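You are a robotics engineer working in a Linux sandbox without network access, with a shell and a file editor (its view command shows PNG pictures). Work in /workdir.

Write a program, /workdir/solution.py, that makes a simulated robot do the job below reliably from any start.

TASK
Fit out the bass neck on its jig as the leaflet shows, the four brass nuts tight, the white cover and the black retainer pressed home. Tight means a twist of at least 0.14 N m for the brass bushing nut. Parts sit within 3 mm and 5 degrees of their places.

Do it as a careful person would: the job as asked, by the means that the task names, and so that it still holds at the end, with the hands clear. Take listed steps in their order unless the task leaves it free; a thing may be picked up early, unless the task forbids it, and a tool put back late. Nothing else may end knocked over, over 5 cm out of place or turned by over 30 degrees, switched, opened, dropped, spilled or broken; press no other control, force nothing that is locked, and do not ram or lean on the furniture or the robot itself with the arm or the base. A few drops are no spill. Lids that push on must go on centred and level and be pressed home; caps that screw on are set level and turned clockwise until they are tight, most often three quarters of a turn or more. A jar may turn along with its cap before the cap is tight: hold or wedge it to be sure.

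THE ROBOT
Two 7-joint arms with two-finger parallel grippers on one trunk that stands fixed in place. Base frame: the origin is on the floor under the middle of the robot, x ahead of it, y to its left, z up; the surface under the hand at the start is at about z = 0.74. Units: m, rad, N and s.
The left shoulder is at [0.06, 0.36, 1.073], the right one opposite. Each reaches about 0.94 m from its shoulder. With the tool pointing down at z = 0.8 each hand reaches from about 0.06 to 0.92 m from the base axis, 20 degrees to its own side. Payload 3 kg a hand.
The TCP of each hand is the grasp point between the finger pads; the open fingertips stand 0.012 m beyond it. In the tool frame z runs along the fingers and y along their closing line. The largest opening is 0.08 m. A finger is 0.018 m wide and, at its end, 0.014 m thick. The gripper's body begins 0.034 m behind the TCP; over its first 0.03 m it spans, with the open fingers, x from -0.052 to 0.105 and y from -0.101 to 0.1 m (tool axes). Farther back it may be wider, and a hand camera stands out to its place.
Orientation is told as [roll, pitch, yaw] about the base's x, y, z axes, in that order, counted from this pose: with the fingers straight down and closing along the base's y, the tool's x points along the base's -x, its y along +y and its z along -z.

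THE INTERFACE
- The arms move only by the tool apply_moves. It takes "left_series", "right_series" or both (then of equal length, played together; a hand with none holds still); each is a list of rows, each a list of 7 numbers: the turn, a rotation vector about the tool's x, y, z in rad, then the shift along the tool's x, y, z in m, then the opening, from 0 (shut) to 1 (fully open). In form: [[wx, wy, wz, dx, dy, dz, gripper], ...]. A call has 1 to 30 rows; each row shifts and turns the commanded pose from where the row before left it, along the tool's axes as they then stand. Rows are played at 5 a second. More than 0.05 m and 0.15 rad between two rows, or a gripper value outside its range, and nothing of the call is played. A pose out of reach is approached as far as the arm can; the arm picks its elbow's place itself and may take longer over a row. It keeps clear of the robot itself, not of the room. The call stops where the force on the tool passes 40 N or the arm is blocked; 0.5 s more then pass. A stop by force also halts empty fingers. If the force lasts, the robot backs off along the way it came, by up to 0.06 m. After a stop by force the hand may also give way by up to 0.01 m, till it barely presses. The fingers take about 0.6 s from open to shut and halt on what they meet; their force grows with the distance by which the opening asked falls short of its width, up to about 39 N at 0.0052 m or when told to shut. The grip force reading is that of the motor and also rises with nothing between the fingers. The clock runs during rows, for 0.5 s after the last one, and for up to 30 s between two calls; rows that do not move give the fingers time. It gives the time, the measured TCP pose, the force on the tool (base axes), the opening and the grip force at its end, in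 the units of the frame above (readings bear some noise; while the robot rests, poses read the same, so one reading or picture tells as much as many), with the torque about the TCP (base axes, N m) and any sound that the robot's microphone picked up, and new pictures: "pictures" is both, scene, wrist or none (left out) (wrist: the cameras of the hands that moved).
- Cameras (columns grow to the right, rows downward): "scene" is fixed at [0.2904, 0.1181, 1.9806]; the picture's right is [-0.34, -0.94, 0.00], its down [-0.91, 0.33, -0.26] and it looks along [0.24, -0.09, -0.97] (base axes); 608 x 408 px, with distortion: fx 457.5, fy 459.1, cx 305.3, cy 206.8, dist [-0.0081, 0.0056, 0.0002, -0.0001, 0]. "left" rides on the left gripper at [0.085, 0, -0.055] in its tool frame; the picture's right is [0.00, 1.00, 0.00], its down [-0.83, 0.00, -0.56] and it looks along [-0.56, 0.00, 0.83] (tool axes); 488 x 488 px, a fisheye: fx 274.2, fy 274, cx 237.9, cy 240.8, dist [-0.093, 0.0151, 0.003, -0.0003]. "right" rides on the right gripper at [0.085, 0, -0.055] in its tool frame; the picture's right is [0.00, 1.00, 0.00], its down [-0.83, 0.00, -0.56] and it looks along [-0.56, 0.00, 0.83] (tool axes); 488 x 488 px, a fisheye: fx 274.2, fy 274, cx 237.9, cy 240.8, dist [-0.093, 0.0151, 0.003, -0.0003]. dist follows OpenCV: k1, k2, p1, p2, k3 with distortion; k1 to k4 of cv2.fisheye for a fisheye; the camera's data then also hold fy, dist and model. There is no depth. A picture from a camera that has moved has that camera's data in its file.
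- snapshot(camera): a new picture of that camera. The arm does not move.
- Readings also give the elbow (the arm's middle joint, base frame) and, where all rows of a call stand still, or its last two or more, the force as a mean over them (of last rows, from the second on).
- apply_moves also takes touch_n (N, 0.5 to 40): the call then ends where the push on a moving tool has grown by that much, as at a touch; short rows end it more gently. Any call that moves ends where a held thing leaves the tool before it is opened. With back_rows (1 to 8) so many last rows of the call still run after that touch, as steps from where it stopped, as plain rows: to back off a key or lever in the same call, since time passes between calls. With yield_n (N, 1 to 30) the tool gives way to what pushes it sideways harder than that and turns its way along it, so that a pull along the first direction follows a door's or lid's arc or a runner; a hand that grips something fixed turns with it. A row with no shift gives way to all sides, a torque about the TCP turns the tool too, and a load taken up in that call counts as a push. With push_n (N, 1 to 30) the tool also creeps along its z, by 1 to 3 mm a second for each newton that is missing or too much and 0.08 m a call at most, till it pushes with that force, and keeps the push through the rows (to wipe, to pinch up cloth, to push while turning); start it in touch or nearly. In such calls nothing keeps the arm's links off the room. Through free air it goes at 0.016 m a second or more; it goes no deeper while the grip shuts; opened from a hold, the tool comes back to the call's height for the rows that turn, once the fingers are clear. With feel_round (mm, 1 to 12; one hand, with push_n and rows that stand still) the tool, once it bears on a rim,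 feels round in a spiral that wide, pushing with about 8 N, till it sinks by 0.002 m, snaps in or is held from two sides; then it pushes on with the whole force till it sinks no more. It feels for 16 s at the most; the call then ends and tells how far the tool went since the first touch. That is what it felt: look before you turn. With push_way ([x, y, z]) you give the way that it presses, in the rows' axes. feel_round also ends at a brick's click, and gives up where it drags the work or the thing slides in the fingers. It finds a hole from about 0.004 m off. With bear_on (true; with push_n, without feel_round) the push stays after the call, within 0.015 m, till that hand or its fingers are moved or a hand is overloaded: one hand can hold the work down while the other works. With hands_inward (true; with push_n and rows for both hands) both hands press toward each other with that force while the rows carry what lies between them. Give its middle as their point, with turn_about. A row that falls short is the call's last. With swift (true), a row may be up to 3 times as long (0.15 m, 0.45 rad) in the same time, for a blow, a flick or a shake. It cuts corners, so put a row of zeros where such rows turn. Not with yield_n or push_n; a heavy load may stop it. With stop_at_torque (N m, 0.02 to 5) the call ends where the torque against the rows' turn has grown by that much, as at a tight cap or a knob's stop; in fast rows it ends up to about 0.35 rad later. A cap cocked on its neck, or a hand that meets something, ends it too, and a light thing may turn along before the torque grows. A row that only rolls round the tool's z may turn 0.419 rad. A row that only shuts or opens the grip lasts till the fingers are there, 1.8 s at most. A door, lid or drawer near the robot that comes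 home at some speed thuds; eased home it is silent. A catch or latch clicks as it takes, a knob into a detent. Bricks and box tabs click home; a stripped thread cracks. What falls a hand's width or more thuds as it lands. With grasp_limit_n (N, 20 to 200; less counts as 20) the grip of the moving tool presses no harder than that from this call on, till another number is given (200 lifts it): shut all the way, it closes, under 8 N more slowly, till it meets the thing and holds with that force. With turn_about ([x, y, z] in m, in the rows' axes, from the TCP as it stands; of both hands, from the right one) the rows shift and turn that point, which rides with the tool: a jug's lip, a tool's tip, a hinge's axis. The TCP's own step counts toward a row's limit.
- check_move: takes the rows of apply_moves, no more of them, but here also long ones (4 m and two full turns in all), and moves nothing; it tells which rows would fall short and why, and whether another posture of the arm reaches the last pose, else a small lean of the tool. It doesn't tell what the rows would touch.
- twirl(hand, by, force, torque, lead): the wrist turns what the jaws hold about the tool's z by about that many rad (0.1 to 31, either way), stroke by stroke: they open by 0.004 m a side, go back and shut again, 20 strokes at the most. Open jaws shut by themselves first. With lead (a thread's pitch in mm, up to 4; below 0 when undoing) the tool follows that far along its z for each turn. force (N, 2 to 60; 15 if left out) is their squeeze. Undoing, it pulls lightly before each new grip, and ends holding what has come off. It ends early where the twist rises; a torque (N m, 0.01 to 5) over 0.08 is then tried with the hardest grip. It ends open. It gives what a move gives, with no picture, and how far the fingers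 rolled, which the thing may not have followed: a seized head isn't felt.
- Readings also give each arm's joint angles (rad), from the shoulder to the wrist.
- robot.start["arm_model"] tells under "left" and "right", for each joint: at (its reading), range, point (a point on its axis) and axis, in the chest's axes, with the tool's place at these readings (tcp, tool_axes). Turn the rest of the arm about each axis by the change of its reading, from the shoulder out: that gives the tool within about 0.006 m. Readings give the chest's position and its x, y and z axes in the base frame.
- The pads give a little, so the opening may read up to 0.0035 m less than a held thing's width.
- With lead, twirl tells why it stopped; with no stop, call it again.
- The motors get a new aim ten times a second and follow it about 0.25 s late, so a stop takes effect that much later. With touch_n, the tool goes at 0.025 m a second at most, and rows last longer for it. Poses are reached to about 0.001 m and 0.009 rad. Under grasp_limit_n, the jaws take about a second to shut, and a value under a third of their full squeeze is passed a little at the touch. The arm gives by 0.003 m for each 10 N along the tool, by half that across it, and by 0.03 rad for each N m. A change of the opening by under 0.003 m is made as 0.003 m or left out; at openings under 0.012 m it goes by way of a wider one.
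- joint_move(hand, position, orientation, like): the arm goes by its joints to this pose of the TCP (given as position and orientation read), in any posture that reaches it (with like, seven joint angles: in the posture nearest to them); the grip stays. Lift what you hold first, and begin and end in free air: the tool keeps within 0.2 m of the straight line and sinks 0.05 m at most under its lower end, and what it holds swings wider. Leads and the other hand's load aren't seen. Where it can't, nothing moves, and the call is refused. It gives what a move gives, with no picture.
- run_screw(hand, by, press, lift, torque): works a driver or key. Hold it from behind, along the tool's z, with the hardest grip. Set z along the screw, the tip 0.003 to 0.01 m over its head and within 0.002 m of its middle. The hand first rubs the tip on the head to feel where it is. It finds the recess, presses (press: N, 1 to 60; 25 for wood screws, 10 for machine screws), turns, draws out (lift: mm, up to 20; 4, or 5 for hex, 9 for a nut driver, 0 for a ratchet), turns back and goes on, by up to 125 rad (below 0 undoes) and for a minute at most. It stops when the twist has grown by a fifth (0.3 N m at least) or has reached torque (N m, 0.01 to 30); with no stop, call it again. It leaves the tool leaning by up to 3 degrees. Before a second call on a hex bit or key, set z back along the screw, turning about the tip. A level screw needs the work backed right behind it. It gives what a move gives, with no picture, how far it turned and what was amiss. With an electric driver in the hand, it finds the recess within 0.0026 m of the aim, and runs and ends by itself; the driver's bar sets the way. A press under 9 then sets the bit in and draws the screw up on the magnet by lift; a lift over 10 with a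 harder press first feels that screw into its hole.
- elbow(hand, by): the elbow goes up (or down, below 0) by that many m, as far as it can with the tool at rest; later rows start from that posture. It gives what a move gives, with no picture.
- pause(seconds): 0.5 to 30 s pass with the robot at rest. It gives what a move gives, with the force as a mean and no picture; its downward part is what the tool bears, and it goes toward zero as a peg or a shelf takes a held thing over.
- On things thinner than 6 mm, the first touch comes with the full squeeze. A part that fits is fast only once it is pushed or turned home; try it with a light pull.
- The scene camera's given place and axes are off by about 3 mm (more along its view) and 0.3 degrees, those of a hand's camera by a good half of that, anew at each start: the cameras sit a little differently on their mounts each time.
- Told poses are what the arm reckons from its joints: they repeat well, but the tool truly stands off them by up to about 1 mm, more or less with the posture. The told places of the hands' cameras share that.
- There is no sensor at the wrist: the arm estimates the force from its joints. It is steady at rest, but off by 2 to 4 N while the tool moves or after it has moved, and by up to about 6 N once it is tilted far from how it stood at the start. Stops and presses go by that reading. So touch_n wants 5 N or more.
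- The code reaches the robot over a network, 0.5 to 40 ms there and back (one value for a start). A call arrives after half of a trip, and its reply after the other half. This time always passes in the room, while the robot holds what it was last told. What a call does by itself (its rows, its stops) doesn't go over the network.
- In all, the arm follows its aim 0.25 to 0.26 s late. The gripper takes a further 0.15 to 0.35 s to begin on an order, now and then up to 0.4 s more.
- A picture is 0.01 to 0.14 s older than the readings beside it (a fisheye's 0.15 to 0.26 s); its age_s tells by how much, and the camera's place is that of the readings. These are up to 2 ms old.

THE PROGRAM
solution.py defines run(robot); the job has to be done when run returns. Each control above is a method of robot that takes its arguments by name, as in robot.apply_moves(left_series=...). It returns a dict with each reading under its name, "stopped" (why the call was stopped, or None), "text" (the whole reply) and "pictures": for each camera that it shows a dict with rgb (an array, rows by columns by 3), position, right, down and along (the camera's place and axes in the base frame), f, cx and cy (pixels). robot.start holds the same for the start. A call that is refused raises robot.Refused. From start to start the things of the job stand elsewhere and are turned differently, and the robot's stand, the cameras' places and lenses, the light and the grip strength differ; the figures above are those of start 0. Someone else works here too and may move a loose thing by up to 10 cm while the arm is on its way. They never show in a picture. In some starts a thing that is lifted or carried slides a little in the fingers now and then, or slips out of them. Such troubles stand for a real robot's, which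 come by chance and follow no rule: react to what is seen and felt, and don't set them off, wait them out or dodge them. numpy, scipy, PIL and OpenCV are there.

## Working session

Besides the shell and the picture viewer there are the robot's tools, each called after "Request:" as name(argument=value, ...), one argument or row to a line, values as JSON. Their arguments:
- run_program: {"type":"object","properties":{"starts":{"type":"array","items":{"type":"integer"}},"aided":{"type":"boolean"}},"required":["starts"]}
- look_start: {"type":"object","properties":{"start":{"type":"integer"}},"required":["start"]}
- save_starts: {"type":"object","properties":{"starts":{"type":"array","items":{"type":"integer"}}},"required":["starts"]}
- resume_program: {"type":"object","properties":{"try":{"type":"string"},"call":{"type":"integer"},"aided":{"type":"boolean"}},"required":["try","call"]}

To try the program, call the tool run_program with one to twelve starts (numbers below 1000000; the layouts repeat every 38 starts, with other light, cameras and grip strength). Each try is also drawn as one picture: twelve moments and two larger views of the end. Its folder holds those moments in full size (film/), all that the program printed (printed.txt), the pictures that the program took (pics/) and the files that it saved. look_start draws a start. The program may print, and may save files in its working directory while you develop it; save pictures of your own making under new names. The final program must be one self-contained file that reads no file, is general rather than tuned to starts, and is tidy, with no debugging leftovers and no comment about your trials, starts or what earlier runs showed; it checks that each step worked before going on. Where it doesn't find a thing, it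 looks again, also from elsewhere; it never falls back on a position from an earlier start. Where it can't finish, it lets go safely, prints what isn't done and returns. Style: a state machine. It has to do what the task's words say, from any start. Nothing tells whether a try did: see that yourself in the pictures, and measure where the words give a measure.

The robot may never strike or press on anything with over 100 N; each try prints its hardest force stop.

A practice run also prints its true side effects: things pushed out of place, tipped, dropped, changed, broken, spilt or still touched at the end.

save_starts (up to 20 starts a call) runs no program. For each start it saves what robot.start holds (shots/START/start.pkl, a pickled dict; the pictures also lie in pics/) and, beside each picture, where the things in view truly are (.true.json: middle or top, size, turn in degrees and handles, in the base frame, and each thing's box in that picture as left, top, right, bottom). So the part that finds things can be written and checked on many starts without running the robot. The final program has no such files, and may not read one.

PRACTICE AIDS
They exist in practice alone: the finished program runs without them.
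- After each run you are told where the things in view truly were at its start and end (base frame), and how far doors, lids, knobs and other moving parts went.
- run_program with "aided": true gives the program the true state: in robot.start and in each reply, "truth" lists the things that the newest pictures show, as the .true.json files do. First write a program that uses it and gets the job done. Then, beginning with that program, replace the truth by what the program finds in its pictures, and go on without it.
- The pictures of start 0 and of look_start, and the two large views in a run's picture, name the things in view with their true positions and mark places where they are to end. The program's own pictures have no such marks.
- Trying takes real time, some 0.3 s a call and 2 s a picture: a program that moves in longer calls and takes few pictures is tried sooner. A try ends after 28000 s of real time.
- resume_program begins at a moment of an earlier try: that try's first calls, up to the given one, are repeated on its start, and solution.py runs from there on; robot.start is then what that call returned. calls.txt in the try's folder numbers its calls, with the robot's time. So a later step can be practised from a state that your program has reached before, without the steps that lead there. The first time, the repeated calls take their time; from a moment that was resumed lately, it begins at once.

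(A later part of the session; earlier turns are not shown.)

```bash
cd /workdir && sed -n 331,640p src/i_skills.py
```

```text
            hand.set_opening(opening_for(grip.width))
            raise Trouble(f"the fingers did not shut on the {part.kind.name} as they should")
        return Load(hand, part, pose(miss) @ inverse(grip.tool), grip.width)

    def lift(self, hand, part, grip):
        """Lowers the open fingers round the part, takes hold of it and lifts it a little."""
        tool = part.place @ grip.tool
        grazing = Room(self.bench.terrain(part)).headroom(1, tool[None], skin(finger_boxes(grip.width), 1))[0] < 0.7 * MM
        with self.trying(tool):
            arrived = hand.go(backed_off(tool, 15 * MM), 0.1)
            if not arrived or hand.ease_to(shifted(tool, -UP * 1.2 * MM * grazing)) > (1.5 + grazing) * MM:
                raise Trouble(f"the fingers were stopped short of the {part.kind.name}")
            self.load = self.grasp(hand, part, grip)
            hand.go(shifted(hand.aim, UP * 15 * MM), 0.04)
            self.check_hold()

    def pick_up(self, part, pick):
        hand = self.use(pick.hand)
        hand.opening = opening_for(pick.grip.width)
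        self.hover_over(hand, part, pick.grip.tool)
        self.make_sure_of(part, hand.look())
        self.lift(hand, part, pick.grip)

    def let_go(self):
        """Opens the fingers and takes them away."""
        load, self.load = self.load, None
        hand = load.hand
        load.part.place = hand.pose @ load.held
        self.doubt = load.part.middle
        hand.set_opening(opening_for(load.width))
        hand.follow([backed_off(hand.aim, 15 * MM), shifted(backed_off(hand.aim, 15 * MM), UP * 30 * MM)], 0.1)

    def set_down(self, place):
        """Sets the load down on the bench and looks how it has come to lie."""
        load, hand = self.load, self.load.hand
        self.carry(load.tool_for(place, HOVER))
        load.correct(hand.look())
        hand.go(load.tool_for(place, 8 * MM), 0.08)
        hand.ease_to(load.tool_for(place, -0.5 * MM), 6)
        self.let_go()
        self.examine(load.part, [hand.look()])

    def drag(self, drag):
        """Presses lightly on the part with the shut fingers, draws it along, and looks how it has come to lie."""
        hand, part, relative = self.use(drag.hand), drag.part, inverse(drag.part.place) @ drag.tool
        hand.opening = 0
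        self.hover_over(hand, part, relative)
        self.make_sure_of(part, hand.look())
        hand.go(shifted(part.place @ relative, UP * 8 * MM), 0.1)
        hand.ease_to(shifted(part.place @ relative, -UP * 2 * MM), 5)
        start = hand.pose
        hand.push_down(5, hand.rows(start, shifted(start, drag.shift), math.ceil(np.linalg.norm(drag.shift) / (6 * MM))))
        part.place = shifted(part.place, (hand.pose - start)[:3, 3] * [1, 1, 0])
        hand.go(shifted(hand.aim, UP * HOVER), 0.1)
        self.examine(part, [hand.look()])

    def pass_on(self, taker, grip):
        """Passes the load to the other hand, which takes it in that grip."""
        load, giver, part = self.load, self.load.hand, self.load.part
        ahead = pose([max(self.bench.corner[0] - 0.32, 0), 0, 0])
        waiting = {hand: ahead @ pose([0.44, 0.25 * hand.sign, 1], pointing()) for hand in (giver, taker)}
        given, taken = ahead @ MEETING[giver.side] @ load.held, ahead @ MEETING[taker.side] @ inverse(grip.tool)
        place = nudged(given, step_between(given, taken) / 2)
        spare = Room(self.bench.terrain(part)).in_free_air([load.tool_for(place), backed_off(place @ grip.tool, 0.12)], 0.05)
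        place = shifted(place, UP * max(20 * MM - spare.min(), 0))
        taker.opening = opening_for(grip.width)
        self.carry(waiting[giver])
        self.travel(taker, waiting[taker])
        try:
            if not giver.go(load.tool_for(place), 0.15):
                raise Trouble(f"the {giver.side} hand did not get to the meeting place")
            load.correct(giver.look())
            place = giver.pose @ load.held
            if not taker.follow([backed_off(place @ grip.tool, by) for by in (0.12, 0.04)]):
                raise Trouble(f"the {taker.side} hand did not get to the meeting place")
            self.check_hold()
            part.place = fit(part.kind.shape, place, [taker.look()], slack(1.2, 1.2, 1.5, 1.5), (6, 4, 3, 2, 1.5)).place
            taker.go(backed_off(part.place @ grip.tool, 12 * MM), 0.08)
            if taker.ease_to(part.place @ grip.tool) > 1.5 * MM:
                raise Trouble(f"the fingers were stopped short of the {part.kind.name}")
            self.load = self.grasp(taker, part, grip)
            giver.set_opening(opening_for(load.width + 3 * MM))
        finally:
            holder = self.load.hand
            for hand in (self.rig.other(holder), holder):
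                if hand.aim[2, 2] > -0.9:
                    hand.follow([backed_off(hand.aim, 0.08), waiting[hand]], 0.15)
            self.park(self.rig.other(holder))
        self.check_hold()

    def rid_of_load(self):
        """Sets the load down wherever that can be done in the grip that the hand has."""
        load, hand, part = self.load, self.load.hand, self.load.part
        hand.go(shifted(hand.aim, UP * 25 * MM), 0.05)
        room = Room(self.bench.terrain(part))
        for lean, up in itertools.product((0, 0.3, 0.6, 0.9), part.kind.rests):
            places = [load.origin] if part.kind is NECKS else self.bench.resting_places(part, up, lean)
            puts = holds(hand, [load.grip], [shifted(place, UP * (3 + 10 * lean) * MM) for place in places], room)
            if puts:
                self.carry(load.tool_for(puts[0].place, HOVER))
                break
        hand.ease_to(shifted(hand.aim, -UP * 0.15), 6)
        self.let_go()
        if part.kind is not NECKS:
            self.examine(part, [hand.look()])


# ---------------------------------------------------------------- seating and fastening

THREAD, SIXTH = 1 * MM, math.pi / 3
HAND_SPACE = Shape([(disc(300), 0, 150)], cell=10, spacing=500)


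class Fitter(Handler):
    """Puts parts into their seats and fastens them."""

    def hover_at_seat(self, seat, goal):
        """Brings the load over its goal and looks how it is held; gives the goal, or another if that now serves better."""
        load, hand = self.load, self.load.hand
        self.carry(load.tool_for(goal, HOVER))
        load.correct(hand.look())
        room = Room(self.bench.terrain(load.part))
        if np.isinf(room.crowding(load.tool_for(goal, 3 * MM)[None], load.width)[0]):
            puts = holds(hand, [load.grip], [shifted(one, UP * 3 * MM) for one in self.bench.goals(seat)], room)
            if not puts:
                raise Trouble(f"the {seat.kind.name} lies badly in the fingers")
            goal = shifted(puts[0].place, -UP * 3 * MM)
            self.carry(load.tool_for(goal, HOVER))
        return goal

    def insert(self, seat, goal, attempt):
        """One try at taking the load down to its goal in the seat; tells whether it went in."""
        load, hand, how = self.load, self.load.hand, SEATING[seat.kind]
        goal = nudged(goal, np.r_[0, 0, 0, UP * (0, 0, 0.025, -0.025)[attempt]])

        def still_to_go():
            return middle_of(seat.kind, hand.pose @ load.held)[2] - middle_of(seat.kind, goal)[2]

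        if not hand.land(load.tool_for(goal, LANDING - how.release * MM), 0.3 * MM):
            return False
        hand.ease_to(shifted(hand.aim, -UP * (still_to_go() + 1.2 * MM)))
        if still_to_go() > 2 * MM and how.feel:
            hand.push_down(how.force, [hand.row()] * 3, feel_round=how.feel + attempt // 2)
        self.check_hold()
        return still_to_go() < 2.5 * MM

    def seat_load(self, seat, goal):
        """Takes the load to its goal in the seat and leaves it there."""
        load, hand = self.load, self.load.hand
        for attempt in range(4):
            goal = self.hover_at_seat(seat, goal)
            if self.insert(seat, goal, attempt):
                break
            hand.go(shifted(hand.aim, UP * 20 * MM), 0.05)
        else:
            raise Trouble(f"the {seat.kind.name} does not go into its seat")
        self.let_go()
        self.bench.strike_off(load.part)
        self.confirm(seat, [hand.look()], [load.part.place])

    def watch_neck(self, spotter):
        """Brings the spotter's camera to where it sees the headstock, clear of the other hand; gives the room for it."""
        terrain = self.bench.terrain()
        terrain.add(HAND_SPACE, pose(self.rig.other(spotter).pose[:3, 3]))
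        room, spotter.opening = Room(terrain), 0.08
        self.travel(spotter, room.viewpoints(spotter, self.bench.neck.place[:3, 3], 0.16, 1)[1][0], room)
        return room

    def sight_neck(self, spotter, guesses):
        """Corrects the neck's place from a new picture."""
        place = best_fit(HEAD, guesses, [spotter.look()], slack(3, 3, 1, 0.7), 0.4)
        if place is None:
            raise Trouble("the neck is not where it should be")
        self.bench.neck.place = place
        if self.load:
            self.load.held = inverse(self.load.hand.pose) @ place

    def seat_neck(self, seat, pick):
        """One hand lays the neck over the posts while the other's camera guides it."""
        bench, neck, hand, spotter = self.bench, self.bench.neck, pick.hand, self.rig.other(pick.hand)
        hand.opening = opening_for(pick.grip.width)
        self.hover_over(self.use(hand), neck, pick.grip.tool)
        room = self.watch_neck(spotter)
        self.sight_neck(spotter, [neck.place])
        self.park(spotter, room)
        self.lift(hand, neck, pick.grip)
        posts = [one.part.place[:3, 3] - bench.place_of(one)[:3, 3] for one in bench.seats if one.kind is HEADS]
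        load, goal = self.load, shifted(bench.place_of(seat), np.mean(posts, 0) * [1, 1, 0])
        self.carry(load.tool_for(goal, 55 * MM))
        neck.place = hand.pose @ load.held
        room = self.watch_neck(spotter)
        self.sight_neck(spotter, [shifted(neck.place, UP * height * MM) for height in (0, -10, 10)])
        for attempt in range(5):
            aside = np.r_[disc(1.6, sides=4)[attempt - 1] * MM * (attempt > 0), 0]
            for above in (46, 28, 26)[2 * (attempt > 0):]:
                hand.go(load.tool_for(shifted(goal, aside), above * MM), 0.05)
                self.sight_neck(spotter, [hand.pose @ load.held])
            hand.go(load.tool_for(shifted(goal, aside), 25 * MM), 0.05)
            hand.go(shifted(hand.aim, -UP * 13 * MM), 0.02)
            self.sight_neck(spotter, [shifted(hand.pose @ load.held, UP * height * MM) for height in (0, 10)])
            if neck.place[2, 3] < goal[2, 3] + 17 * MM:
                break
        else:
            raise Trouble("the neck does not slip over the posts")
        hand.go(shifted(hand.aim, -UP * (neck.place - goal)[2, 3]), 0.02)
        self.let_go()
        self.park(hand)
        views = [spotter.look()] + self.look_at(goal[:3, 3], 0.16, 2)
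        place = best_fit(HEAD, [goal, neck.place], views, slack(2, 2, 1, 0.5), 0.4)
        if place is None or gap(place, goal)[0] > 3 * MM or gap(place, goal)[1] > 0.05:
            raise Trouble("the neck does not lie flat on the machine heads")
        neck.place, seat.part = place, neck

    def upright_at(self, place, yaws, width):
        """The hand and the pose, fingers down and turned by one of the yaws, that serve best at that place."""
        grips = [Grip(pose(axes=pointing(yaw)), width, 0, True) for yaw in yaws]
        room = Room(self.bench.terrain())
        found = [hold._replace(cost=hold.cost + 0.5 * hand.is_parked) for hand in self.rig.hands for hold in holds(hand, grips, [place], room)]
        if not found:
            raise Trouble("neither hand gets there from straight above")
        best = min(found, key=lambda hold: hold.cost)
        return self.use(best.hand), place @ best.grip.tool

    def press_home(self, seat):
        """Presses on the seated part with the shut fingers, harder if it does not snap in, and makes sure that it is down."""
        self.doubt, home = seat.part.middle, self.bench.place_of(seat) @ pose([0, 0, seat.kind.shape.corners[:, 2].max() + 12 * MM])
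        hand, tool = self.upright_at(shifted(home, UP * 6 * MM), (math.pi / 2, -math.pi / 2), 0)
        hand.opening = 0
        self.travel(hand, shifted(tool, UP * 10 * MM))
        if hand.ease_to(shifted(tool, -UP * 7 * MM)) < 6 * MM:
            for force in (22, 28):
                hand.push_down(force, [hand.row()] * 8)
                if snapped := "snap" in self.rig.reading["text"]:
                    break
            seat.fastened = (hand.pose - home)[2, 3] < (2.5 if snapped else 1.5) * MM
        hand.go(shifted(hand.aim, UP * HOVER), 0.1)
        self.confirm(seat, [hand.look()])
        if not seat.fastened:
            raise Trouble(f"the {seat.kind.name} is not home")

    def tighten(self, seat):
        """Screws the nut down and makes sure of it. One that has not caught the thread is booked as loose again."""
        self.doubt = seat.part.middle
        hand, tight = self.run_down(seat.part, middle_of(NUTS, self.bench.place_of(seat)))
        pictures = [hand.look()] + self.look_at(self.doubt, 0.15, 2)
        self.anchor(pictures)
        self.confirm(seat, pictures)
        height = seat.part.middle[2] - middle_of(NUTS, self.bench.place_of(seat))[2]
        seat.fastened = tight and height < 2.5 * MM
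        if not tight and height > 4.5 * MM:
            self.bench.loose.append(seat.part)
            seat.part = None
        elif not seat.fastened:
            raise Trouble("a nut is not down tight")

    def run_down(self, nut, final):
        """Turns the nut stroke by stroke till it forces the fingers apart; tells by which hand, and whether it did."""
        over = np.r_[(nut.middle + final)[:2] / 2, nut.middle[2] + 17.5 * MM]
        flats = math.atan2(nut.place[1, 0], nut.place[0, 0])
        hand, tool = self.upright_at(pose(over, yaw=flats), (np.arange(6) + 1.5) * SIXTH, NUT_FLATS)
        hand.opening = 27 * MM
        self.travel(hand, shifted(tool, UP * 25 * MM))
        if not hand.land(tool, 0.4 * MM) or hand.ease_to(shifted(tool, -UP * 8 * MM)) > 2 * MM:
            raise Trouble("the fingers were stopped short of the nut")
        low, high = self.rig.robot.start["arm_model"][hand.side]["range"][6] + np.array([0.05, -0.05])
        tight, turns = False, 0.0
        while not tight and turns < 9:
            height = max(nut.middle[2] - final[2] - THREAD * turns, 0)
            upright = pose(np.r_[over[:2], final[2] + 9.5 * MM + height], pointing(yaw_of(hand.pose[:3, :3] @ FINGERS_DOWN)))
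            if gap(hand.pose, upright)[0] > 0.7 * MM:
                hand.go(upright, 0.02)
            hand.roll(-((hand.last_joint - low) // SIXTH) * SIXTH, 0.41)
            hand.set_opening(0, grasp_limit_n=27)
            start, gripped = hand.last_joint, 16 * MM < hand.width < 23 * MM
            tight = gripped and self.stroke(hand, high, height)
            turns += max(hand.last_joint - start, SIXTH) / (2 * math.pi)
            hand.set_opening(27 * MM)
            if not gripped:
                break
        hand.go(shifted(hand.aim, UP * HOVER), 0.1, grasp_limit_n=200)
        hand.roll((low + high) / 2 - hand.last_joint, 0.41)
        return hand, tight

    @staticmethod
    def stroke(hand, end, height):
        """Turns the held nut till the last joint is near the end, following the thread down; tells whether the nut is tight.

        Where the twist rises, small steps show whether the nut's corners part the fingers, which takes some 0.25 N m.
        """
        narrowest, probes = hand.width, 0
        step, torque = (0.41, 0.22) if height > 2 * MM else (0.2, 0.17)
        for _ in range(40):
            angle = end - hand.last_joint
            if angle < 0.5 and not probes or angle < 0.1:
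                break
            if probes:
                hand.roll(0.08, 0.04)
                probes -= 1
            elif not hand.roll(angle, step, THREAD * angle / (2 * math.pi) * (height > 0), stop_at_torque=torque):
                probes = 7
            if narrowest < NUT_FLATS + 0.3 * MM and hand.width > narrowest + 0.6 * MM:
                return True
            narrowest = min(narrowest, hand.width)
        return False
```

```bash
cd /workdir && cat src/j_job.py src/h_bench.py
```

```text
# ---------------------------------------------------------------- the job

State = enum.IntEnum("State", "SURVEY CLEAR MACHINE_HEADS NECK WASHERS NUTS BONE_NUT RETAINER COVER INSPECT RECOVER DONE STUCK")
KIND_OF = {State.MACHINE_HEADS: HEADS, State.NECK: NECKS, State.WASHERS: WASHERS, State.NUTS: NUTS,
           State.BONE_NUT: BONES, State.RETAINER: RETAINERS, State.COVER: COVERS}
MOST_ROUNDS, MOST_TROUBLES = 40, 10


class Job:
    """The leaflet's steps as a state machine. A round in a state does one thing and names the next state."""

    def __init__(self, robot):
        self.robot, self.fitter = robot, Fitter(Rig(robot))
        self.state = self.interrupted = State.SURVEY
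        self.rounds, self.troubles, self.sought = collections.Counter(), collections.Counter(), set()

    @property
    def bench(self):
        return self.fitter.bench

    @property
    def planner(self):
        return Planner(self.fitter.rig.hands, self.bench, self.fitter.failed)

    def step(self):
        state = self.state
        handlers = {State.SURVEY: self.survey, State.CLEAR: self.clear, State.INSPECT: self.inspect, State.RECOVER: self.recover}
        if state is not State.RECOVER:
            self.interrupted = state
        self.rounds[self.interrupted] += 1
        try:
            self.state = handlers.get(state, self.fit_next)()
        except (Trouble, self.robot.Refused) as trouble:
            print(f"{state.name}: {trouble}")
            self.troubles[self.interrupted] += 1
            self.state = State.SURVEY if state is State.SURVEY else State.RECOVER
        if self.rounds[self.interrupted] > MOST_ROUNDS or self.troubles[self.interrupted] > MOST_TROUBLES:
            self.state = State.STUCK

    def survey(self):
        self.fitter.survey(self.troubles[State.SURVEY] % 3)
        return State.CLEAR

    def clear(self):
        """Looks once for each part that is missing, and moves away what the machine heads and the neck would hem in."""
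        for lack in self.bench.missing().items():
            if lack not in self.sought:
                self.sought.add(lack)
                self.fitter.search_for(lack[0])
                return State.CLEAR
        move = self.rounds[State.CLEAR] < 12 and self.planner.clearing_move()
        if not move:
            return State.MACHINE_HEADS
        self.make(move)
        return State.CLEAR

    def fit_next(self):
        """Fastens a seated part of this state's kind, or brings the next one on, or goes on to the next state."""
        kind, fitter = KIND_OF[self.state], self.fitter
        slack_seats = [seat for seat in self.bench.seats if seat.kind is kind and seat.part and not seat.fastened]
        parts = [self.bench.neck] if kind is NECKS else self.bench.lying(kind)
        if self.bench.is_done(kind):
            if kind in (HEADS, WASHERS, NUTS):
                fitter.review([kind], -45 if kind is NUTS else 0)
            return State(self.state + 1)
        if kind in FASTENED and slack_seats:
            (fitter.tighten if kind is NUTS else fitter.press_home)(slack_seats[0])
        elif not parts:
            fitter.search_for(kind)
        else:
            seat = self.bench.open_seats(kind)[0]
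            parts = [part for part in parts if gap(part.place, self.bench.place_of(seat))[0] < 30 * MM] or parts
            fitter.doubt = parts[0].middle
            self.make(self.planner.next_move(parts, seat))
        return self.state

    def make(self, move):
        fitter = self.fitter
        if not move:
            raise Trouble("no grip serves for the part as it lies")
        if isinstance(move, Drag):
            fitter.drag(move)
        elif move.part.kind is NECKS:
            fitter.seat_neck(move.seat, move.pick)
        else:
            fitter.pick_up(move.part, move.pick)
            if move.put.hand is not move.pick.hand:
                fitter.pass_on(move.put.hand, move.put.grip)
            if move.seat:
                fitter.seat_load(move.seat, move.put.place)
            else:
                fitter.set_down(move.put.place)

    def inspect(self):
        self.fitter.review((NUTS, BONES, RETAINERS, COVERS), -45)
        return State.DONE

    def recover(self):
        """Frees the hands, looks anew at the place of the trouble, and goes back to the first step that is not done."""
        fitter = self.fitter
        self.free_hands()
        if self.interrupted is State.NECK:
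            fitter.search_for_neck()
        elif fitter.doubt is not None:
            fitter.search_near(fitter.doubt)
            self.bench.note_failure(fitter.doubt)
        if self.interrupted > State.NECK:
            fitter.review([], -45)
        return min([self.interrupted] + self.undone())

    def undone(self):
        return [state for state, kind in KIND_OF.items() if not (self.bench and self.bench.is_done(kind))]

    def free_hands(self):
        """Sets down what is held, or strikes off what has slipped out, and lifts the hands off the work."""
        fitter = self.fitter
        if fitter.load and not fitter.load.is_there():
            fitter.load.hand.set_opening(0)
        if fitter.load and fitter.load.hand.width > 0.3 * MM:
            fitter.rid_of_load()
        elif fitter.load:
            load, fitter.load = fitter.load, None
            if load.part is not self.bench.neck:
                load.part.place = load.hand.pose @ load.held
                fitter.doubt = load.part.middle
                self.bench.strike_off(load.part)
        for hand in fitter.rig.hands:
            if hand.aim[2, 3] < 0.9:
                hand.go(shifted(hand.aim, UP * 40 * MM), 0.08)

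    def finish(self):
        """Takes the hands clear and tells what is not done."""
        fitter = self.fitter
        try:
            self.free_hands()
            for hand in fitter.rig.hands if self.bench else ():
                fitter.park(hand)
        except (Trouble, self.robot.Refused) as trouble:
            print(f"Clearing the hands: {trouble}")
        if self.state is State.DONE:
            print("The neck is fitted out.")
        else:
            steps = [state.name.lower().replace("_", " ") for state in self.undone()]
            print("Not done:", ", ".join(steps) or "the last inspection")


def run(robot):
    job = Job(robot)
    while job.state not in (State.DONE, State.STUCK):
        job.step()
    job.finish()


# ---------------------------------------------------------------- what is known of the bench

FASTENED = (NUTS, RETAINERS, COVERS)


class Part:
    """A thing of the kit and where it is."""

    def __init__(self, kind, place):
        self.kind, self.place = kind, place

    @property
    def middle(self):
        return middle_of(self.kind, self.place)


class Seat:
    """Where a part is to be put (mm): on the jig for machine heads and the neck, on the neck for the rest."""

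    def __init__(self, kind, x, y, z, yaw=0.0):
        self.kind, self.local = kind, pose(np.array([x, y, z]) * MM, yaw=yaw)
        self.part, self.fastened = None, False


def likenesses(kind):
    """The poses in a part's own frame that it may take just as well in its seat."""
    turns = [pose(yaw=yaw) for yaw in np.radians(range(0, 360, 15 if kind.period < 180 else kind.period))]
    flip = pose(2 * kind.shape.middle, turn([math.pi, 0, 0]))
    return turns + [one @ flip for one in turns if kind in (WASHERS, NUTS)]


def on_table(kind, spot, axes):
    """The pose with these axes in which such a part touches the table, its middle over the spot."""
    return pose([*(spot[:2] - (axes @ kind.shape.middle)[:2]), TABLE - (kind.shape.corners @ axes[2]).min()], axes)


class Bench:
    """The fixed things, the loose parts and the seats. failures holds the spots at which steps went wrong."""

    def __init__(self, jig, leaflet):
        self.jig, self.leaflet, self.board, self.corner, self.neck = jig, leaflet, None, None, None
        self.loose, self.last_seen, self.failures, self.passed_over = [], {}, [], []
        self.seats = [Seat(HEADS, x, y, (POCKET_FLOOR - PLATE_TOP) / MM, math.copysign(math.pi / 2, y)) for x, y in POSTS]
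        self.seats += [Seat(NECKS, 0, 0, (HEAD_TOP - PLATE_TOP) / MM)]
        self.seats += [Seat(kind, x, y, z) for kind, z in ((WASHERS, 0.5), (NUTS, 2)) for x, y in POSTS]
        self.seats += [Seat(BONES, SLOT_X, 0, SLOT_FLOOR, math.pi / 2), Seat(RETAINERS, 0, 0, -8), Seat(COVERS, COVER_X, 0, -6.7)]

    def place_of(self, seat):
        return (self.jig if seat.kind in (HEADS, NECKS) else self.neck.place) @ seat.local

    def goals(self, seat):
        """The poses at which a part may be let go at its seat."""
        place = shifted(self.place_of(seat), UP * SEATING[seat.kind].release * MM)
        return [place @ likeness for likeness in likenesses(seat.kind)]

    def open_seats(self, kind):
        return [seat for seat in self.seats if seat.kind is kind and not seat.part]

    def lying(self, kind):
        return [part for part in self.loose if part.kind is kind]

    def missing(self):
        """How many parts of each kind are neither seated nor known to lie about."""
        counts = {kind: len(self.open_seats(kind)) - len(self.lying(kind)) for kind in KINDS}
        return {kind: count for kind, count in counts.items() if count > 0}

    def sits_in(self, part, seat):
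        """Whether the part lies as it should in the seat; a nut, or a part still to be pressed, may stand higher."""
        higher = {NUTS: 8.5, RETAINERS: 4.5, COVERS: 4.5}.get(part.kind, 2) * MM
        for likeness in likenesses(part.kind):
            off = inverse(self.place_of(seat) @ likeness) @ part.place
            height = (part.middle - middle_of(part.kind, self.place_of(seat)))[2]
            if np.linalg.norm(off[:2, 3]) < 2.5 * MM and height < higher and tilt_of(off) < 0.14 and abs(yaw_of(off)) < 0.14:
                return True
        return False

    def enter(self, part):
        """Books a part that was seen, as seated or as loose."""
        seat = next((seat for seat in self.open_seats(part.kind) if self.sits_in(part, seat)), None)
        if seat:
            seat.part = part
        else:
            self.loose.append(part)

    def strike_off(self, part):
        """Forgets a loose part, all but the spot where it was."""
        self.loose.remove(part)
        self.last_seen[part.kind] = [part.middle]

    def shift_board(self, place):
        """Books a new place for the board and for the parts on it."""
        for part in self.loose:
            if (np.abs(apply(inverse(self.board), part.middle)) <= BOARD.corners.max(0))[:2].all():
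                part.place = place @ inverse(self.board) @ part.place
        self.board = place

    def note_failure(self, spot):
        """A loose part at which three steps have failed may be a false sighting: the search passes over it for a while."""
        self.failures.append(spot)
        for part in list(self.loose):
            if sum(np.linalg.norm((part.middle - one)[:2]) < 8 * MM for one in self.failures) > 2:
                self.loose.remove(part)
                self.passed_over.append(part)

    def is_done(self, kind):
        return all(seat.part and (seat.fastened or kind not in FASTENED) for seat in self.seats if seat.kind is kind)

    def terrain(self, without=None, foreseen=False):
        """The map of all that is known, but for one part; if foreseen, with the machine heads and the neck on the jig."""
        terrain = Terrain()
        things = [(JIG_BASE, self.jig, WOOD), (PLATE_RIBS, self.jig, PAINT), (CRADLE, self.jig, CLUTTER), (LEAFLET, self.leaflet, CLUTTER)]
        things += [(BOARD, self.board, WOOD)] * (self.board is not None)
        if foreseen:
            things += [(seat.kind.shape, self.place_of(seat), CLUTTER) for seat in self.seats if seat.kind in (HEADS, NECKS)]
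        elif self.neck and self.neck is not without:
            things += [(NECK, self.neck.place, CLUTTER if self.open_seats(NECKS) else (LACQUER, FRETS, FRETS))]
        for part in self.loose + [seat.part for seat in self.seats if seat.part]:
            if part is not without and part is not self.neck and not (foreseen and part.kind is HEADS):
                things += [(part.kind.shape, part.place, CLUTTER)]
        for thing in things:
            terrain.add(*thing)
        return terrain

    def bears(self, spot):
        """Whether the spot lies well within the table's edges."""
        return (spot[:2] > self.corner + 30 * MM).all()

    def around(self, spot, radius):
        """The plan of the table round the spot."""
        return Plan(np.maximum(spot[:2] - radius, self.corner + 8 * MM), np.maximum(spot[:2], self.corner) + radius, 1.5 * MM)

    def free_spots(self, part):
        """Some roomy spots on the table in front of the jig that will stay free."""
        now, later = self.terrain(part).height, self.terrain(part, foreseen=True).height
        spots = Plan(self.corner + 40 * MM, self.jig[:2, 3] + [0.1, 0.4], 15 * MM).flat.reshape(-1, 2)
        cost = np.linalg.norm(spots - [0.45, self.jig[1, 3] - 0.05], axis=1)
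        for free, enough in ((np.maximum(now, later) < TABLE + MM, 55), (later < TABLE + 38 * MM, 115)):
            room = cv2.distanceTransform(free.astype(np.uint8), cv2.DIST_L2, 5)[Terrain.cells(spots)]
            cost += np.maximum(1 - room / enough, 0) * 2
        chosen = []
        for _ in range(3):
            chosen.append(spots[cost.argmin()])
            cost[np.linalg.norm(spots - chosen[-1], axis=1) < 50 * MM] = np.inf
        return chosen

    def resting_places(self, part, up=UP, lean=0.0):
        """Poses in which the part could be set down on a free spot with that direction of its own up, or leaning from it."""
        widest = 60 if part.kind is COVERS and up is UP else 180
        yaws = yaw_of(self.jig) + np.radians(range(-widest, widest + 1, 30))
        leans = [turn(lean * way) for way in np.array([(1, 0, 0), (-1, 0, 0), (0, 1, 0), (0, -1, 0)])[:4 if lean else 1]]
        return [on_table(part.kind, spot, turn(UP * yaw) @ leant @ turn_onto(up, UP))
                for spot, yaw, leant in itertools.product(self.free_spots(part), yaws, leans)]


# ---------------------------------------------------------------- plans for one part

# How a part gets on: the pick, the put (with the other hand if it is passed on), and the seat or None for a free spot.
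Move = collections.namedtuple("Move", "cost part pick put seat")
# How a part is dragged out of a tight place: by which hand, from which pose of its shut fingers on the part, how far.
Drag = collections.namedtuple("Drag", "cost part hand tool shift")


class Planner:
    """Finds the hands and grips by which parts get to their seats, if need be by way of the table or the other hand."""

    def __init__(self, hands, bench, failed=()):
        self.hands, self.bench, self.failed = hands, bench, failed

    def picks(self, part, room):
        """The holds in which the part can be picked up. The neck is for the left hand, so that the arms need not cross."""
        shunned = [tool for tool in self.failed if np.linalg.norm(tool[:3, 3] - part.middle) < 40 * MM]
        hands = [hand for hand in self.hands if hand.side == "left" or part.kind is not NECKS]
        return sorted((hold for hand in hands for hold in holds(hand, grips_of(part.kind), [part.place], room, shunned)),
                      key=lambda hold: hold.cost)

    def to_seat(self, parts, seat):
        """The best move that takes one of the parts straight to the seat, or None."""
        moves = []
        for part in parts:
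            room = Room(self.bench.terrain(part))
            found = best_carry(self.picks(part, room), self.bench.goals(seat), room, True)
            moves += [Move(found[0], part, *found[1:], seat)] if found else []
            if found and found[0] < 0.9:
                break
        return min(moves, key=lambda move: move.cost, default=None)

    def aside(self, part, picks, room):
        """The best move that stands the part up on a free spot, or None."""
        moves = []
        for share in (0, 0.5, 1) if SWAY[part.kind] else (0,):
            found = best_carry(picks, self.bench.resting_places(part, lean=share * SWAY[part.kind]), room, False)
            moves += [Move(found[0] + 0.4 * share, part, *found[1:], None)] if found else []
        return min(moves, key=lambda move: move.cost, default=None)

    def whole_cost(self, move, room, seat):
        """What it takes to get the part to the seat if this move comes first."""
        cost = move.cost + 1.5 * (move.put.hand is not move.pick.hand)
        if move.seat:
            return cost
        kind, place = move.part.kind, move.put.place
        stood = Part(kind, on_table(kind, middle_of(kind, place), turn_onto(place[:3, 2], UP) @ place[:3, :3]))
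        onward = best_carry(self.picks(stood, room), self.bench.goals(seat), room, True)
        return cost + 0.8 + (onward[0] if onward else 10)

    def as_it_lies(self, part, picks, room):
        """The best move that lays the part on a free spot much as it lies now, or None."""
        up = max(part.kind.rests, key=lambda up: up @ part.place[2, :3])
        found = best_carry(picks, self.bench.resting_places(part, up), room, False)
        return found and Move(found[0], part, *found[1:], None)

    def passed_on(self, part, picks, room, seat):
        """The best move by which one hand passes the part to the other for the seat or a free spot, or None."""
        grips = [grip for grip in grips_of(part.kind) if grip.fitting]
        for goals, goal in ((self.bench.goals(seat), seat), (self.bench.resting_places(part), None)):
            found = best_handover(picks, sorted((put for hand in self.hands for put in holds(hand, grips, goals, room)),
                                                key=lambda put: put.cost))
            if found:
                return Move(found[0], part, *found[1:], goal)
        return None

    def dragged(self, part, room):
        """The best way to drag the part along the bench to where it can be gripped, or None."""
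        points = apply(part.place, part.kind.shape.points)
        top = np.r_[part.middle[:2], points[:, 2].max()]
        leant = [(pointing(yaw, pitch), pitch) for yaw in np.radians(range(0, 360, 15)) for pitch in (0, -0.2, 0.2, -0.4, 0.4, -0.6, 0.6)]
        tools = np.array([pose(top - axes @ [9 * MM * np.sign(-pitch), 0, 12 * MM], axes) for axes, pitch in leant])
        sunk_now, drags = max(sunk(part.kind, part.place, room.terrain), 0), []
        for angle in yaw_of(self.bench.jig) + np.radians(range(0, 360, 15)):
            costs = np.array([hand.strain(tools) for hand in self.hands])
            for step in range(21):
                shift = step * 8 * MM * np.array([math.cos(angle), math.sin(angle), 0])
                place, moved = shifted(part.place, shift), pose(shift) @ tools
                costs = np.maximum(costs, [hand.strain(moved) for hand in self.hands])
                open_to = np.isfinite(costs).any(0)
                costs[:, open_to] += np.where(np.isfinite(room.crowding(moved[open_to], 0)), 0, np.inf)
                if sunk(part.kind, place, room.terrain) > sunk_now + MM or np.isinf(costs.min()) or not self.bench.bears(top + shift):
                    break
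                picks = self.picks(Part(part.kind, place), room) if step in (3, 6, 10, 15, 20) else []
                if picks:
                    hand, tool = np.unravel_index(costs.argmin(), costs.shape)
                    drags.append(Drag(costs.min() + picks[0].cost + 0.06 * step, part, self.hands[hand], tools[tool], shift))
        return min(drags, key=lambda drag: drag.cost, default=None)

    def next_move(self, parts, seat):
        """The move that best brings one of the parts nearer to the seat, or None."""
        direct = self.to_seat(parts, seat)
        if direct and direct.cost < 3:
            return direct
        for part in [direct.part] if direct else parts:
            room = Room(self.bench.terrain(part))
            picks = self.picks(part, room)
            moves = filter(None, (direct, self.aside(part, picks, room), self.passed_on(part, picks, room, seat)))
            move = min(moves, key=lambda move: self.whole_cost(move, room, seat), default=None)
            move = move or self.as_it_lies(part, picks, room) or self.dragged(part, room)
            if move:
                return move
        return None

    def clearing_move(self):
        """A move for a part that would be hard to get at once the machine heads and the neck are on the jig, or None."""
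        for part in self.bench.loose:
            if abs(apply(inverse(self.bench.jig), part.middle)[1]) < 0.16:
                room, future = Room(self.bench.terrain(part)), Room(self.bench.terrain(part, foreseen=True))
                points = apply(part.place, part.kind.shape.points)
                overhung = future.grown(4).at(points) > np.maximum(room.grown(4).at(points), points[:, 2])
                later = [] if overhung.any() else self.picks(part, future)
                if later and later[0].cost < 1.5:
                    continue
                picks = self.picks(part, room)
                if not later or picks and later[0].cost > picks[0].cost + 1:
                    move = self.aside(part, picks, room) or self.as_it_lies(part, picks, room)
                    move = move or not later and self.dragged(part, room)
                    if move:
                        return move
        return None
```

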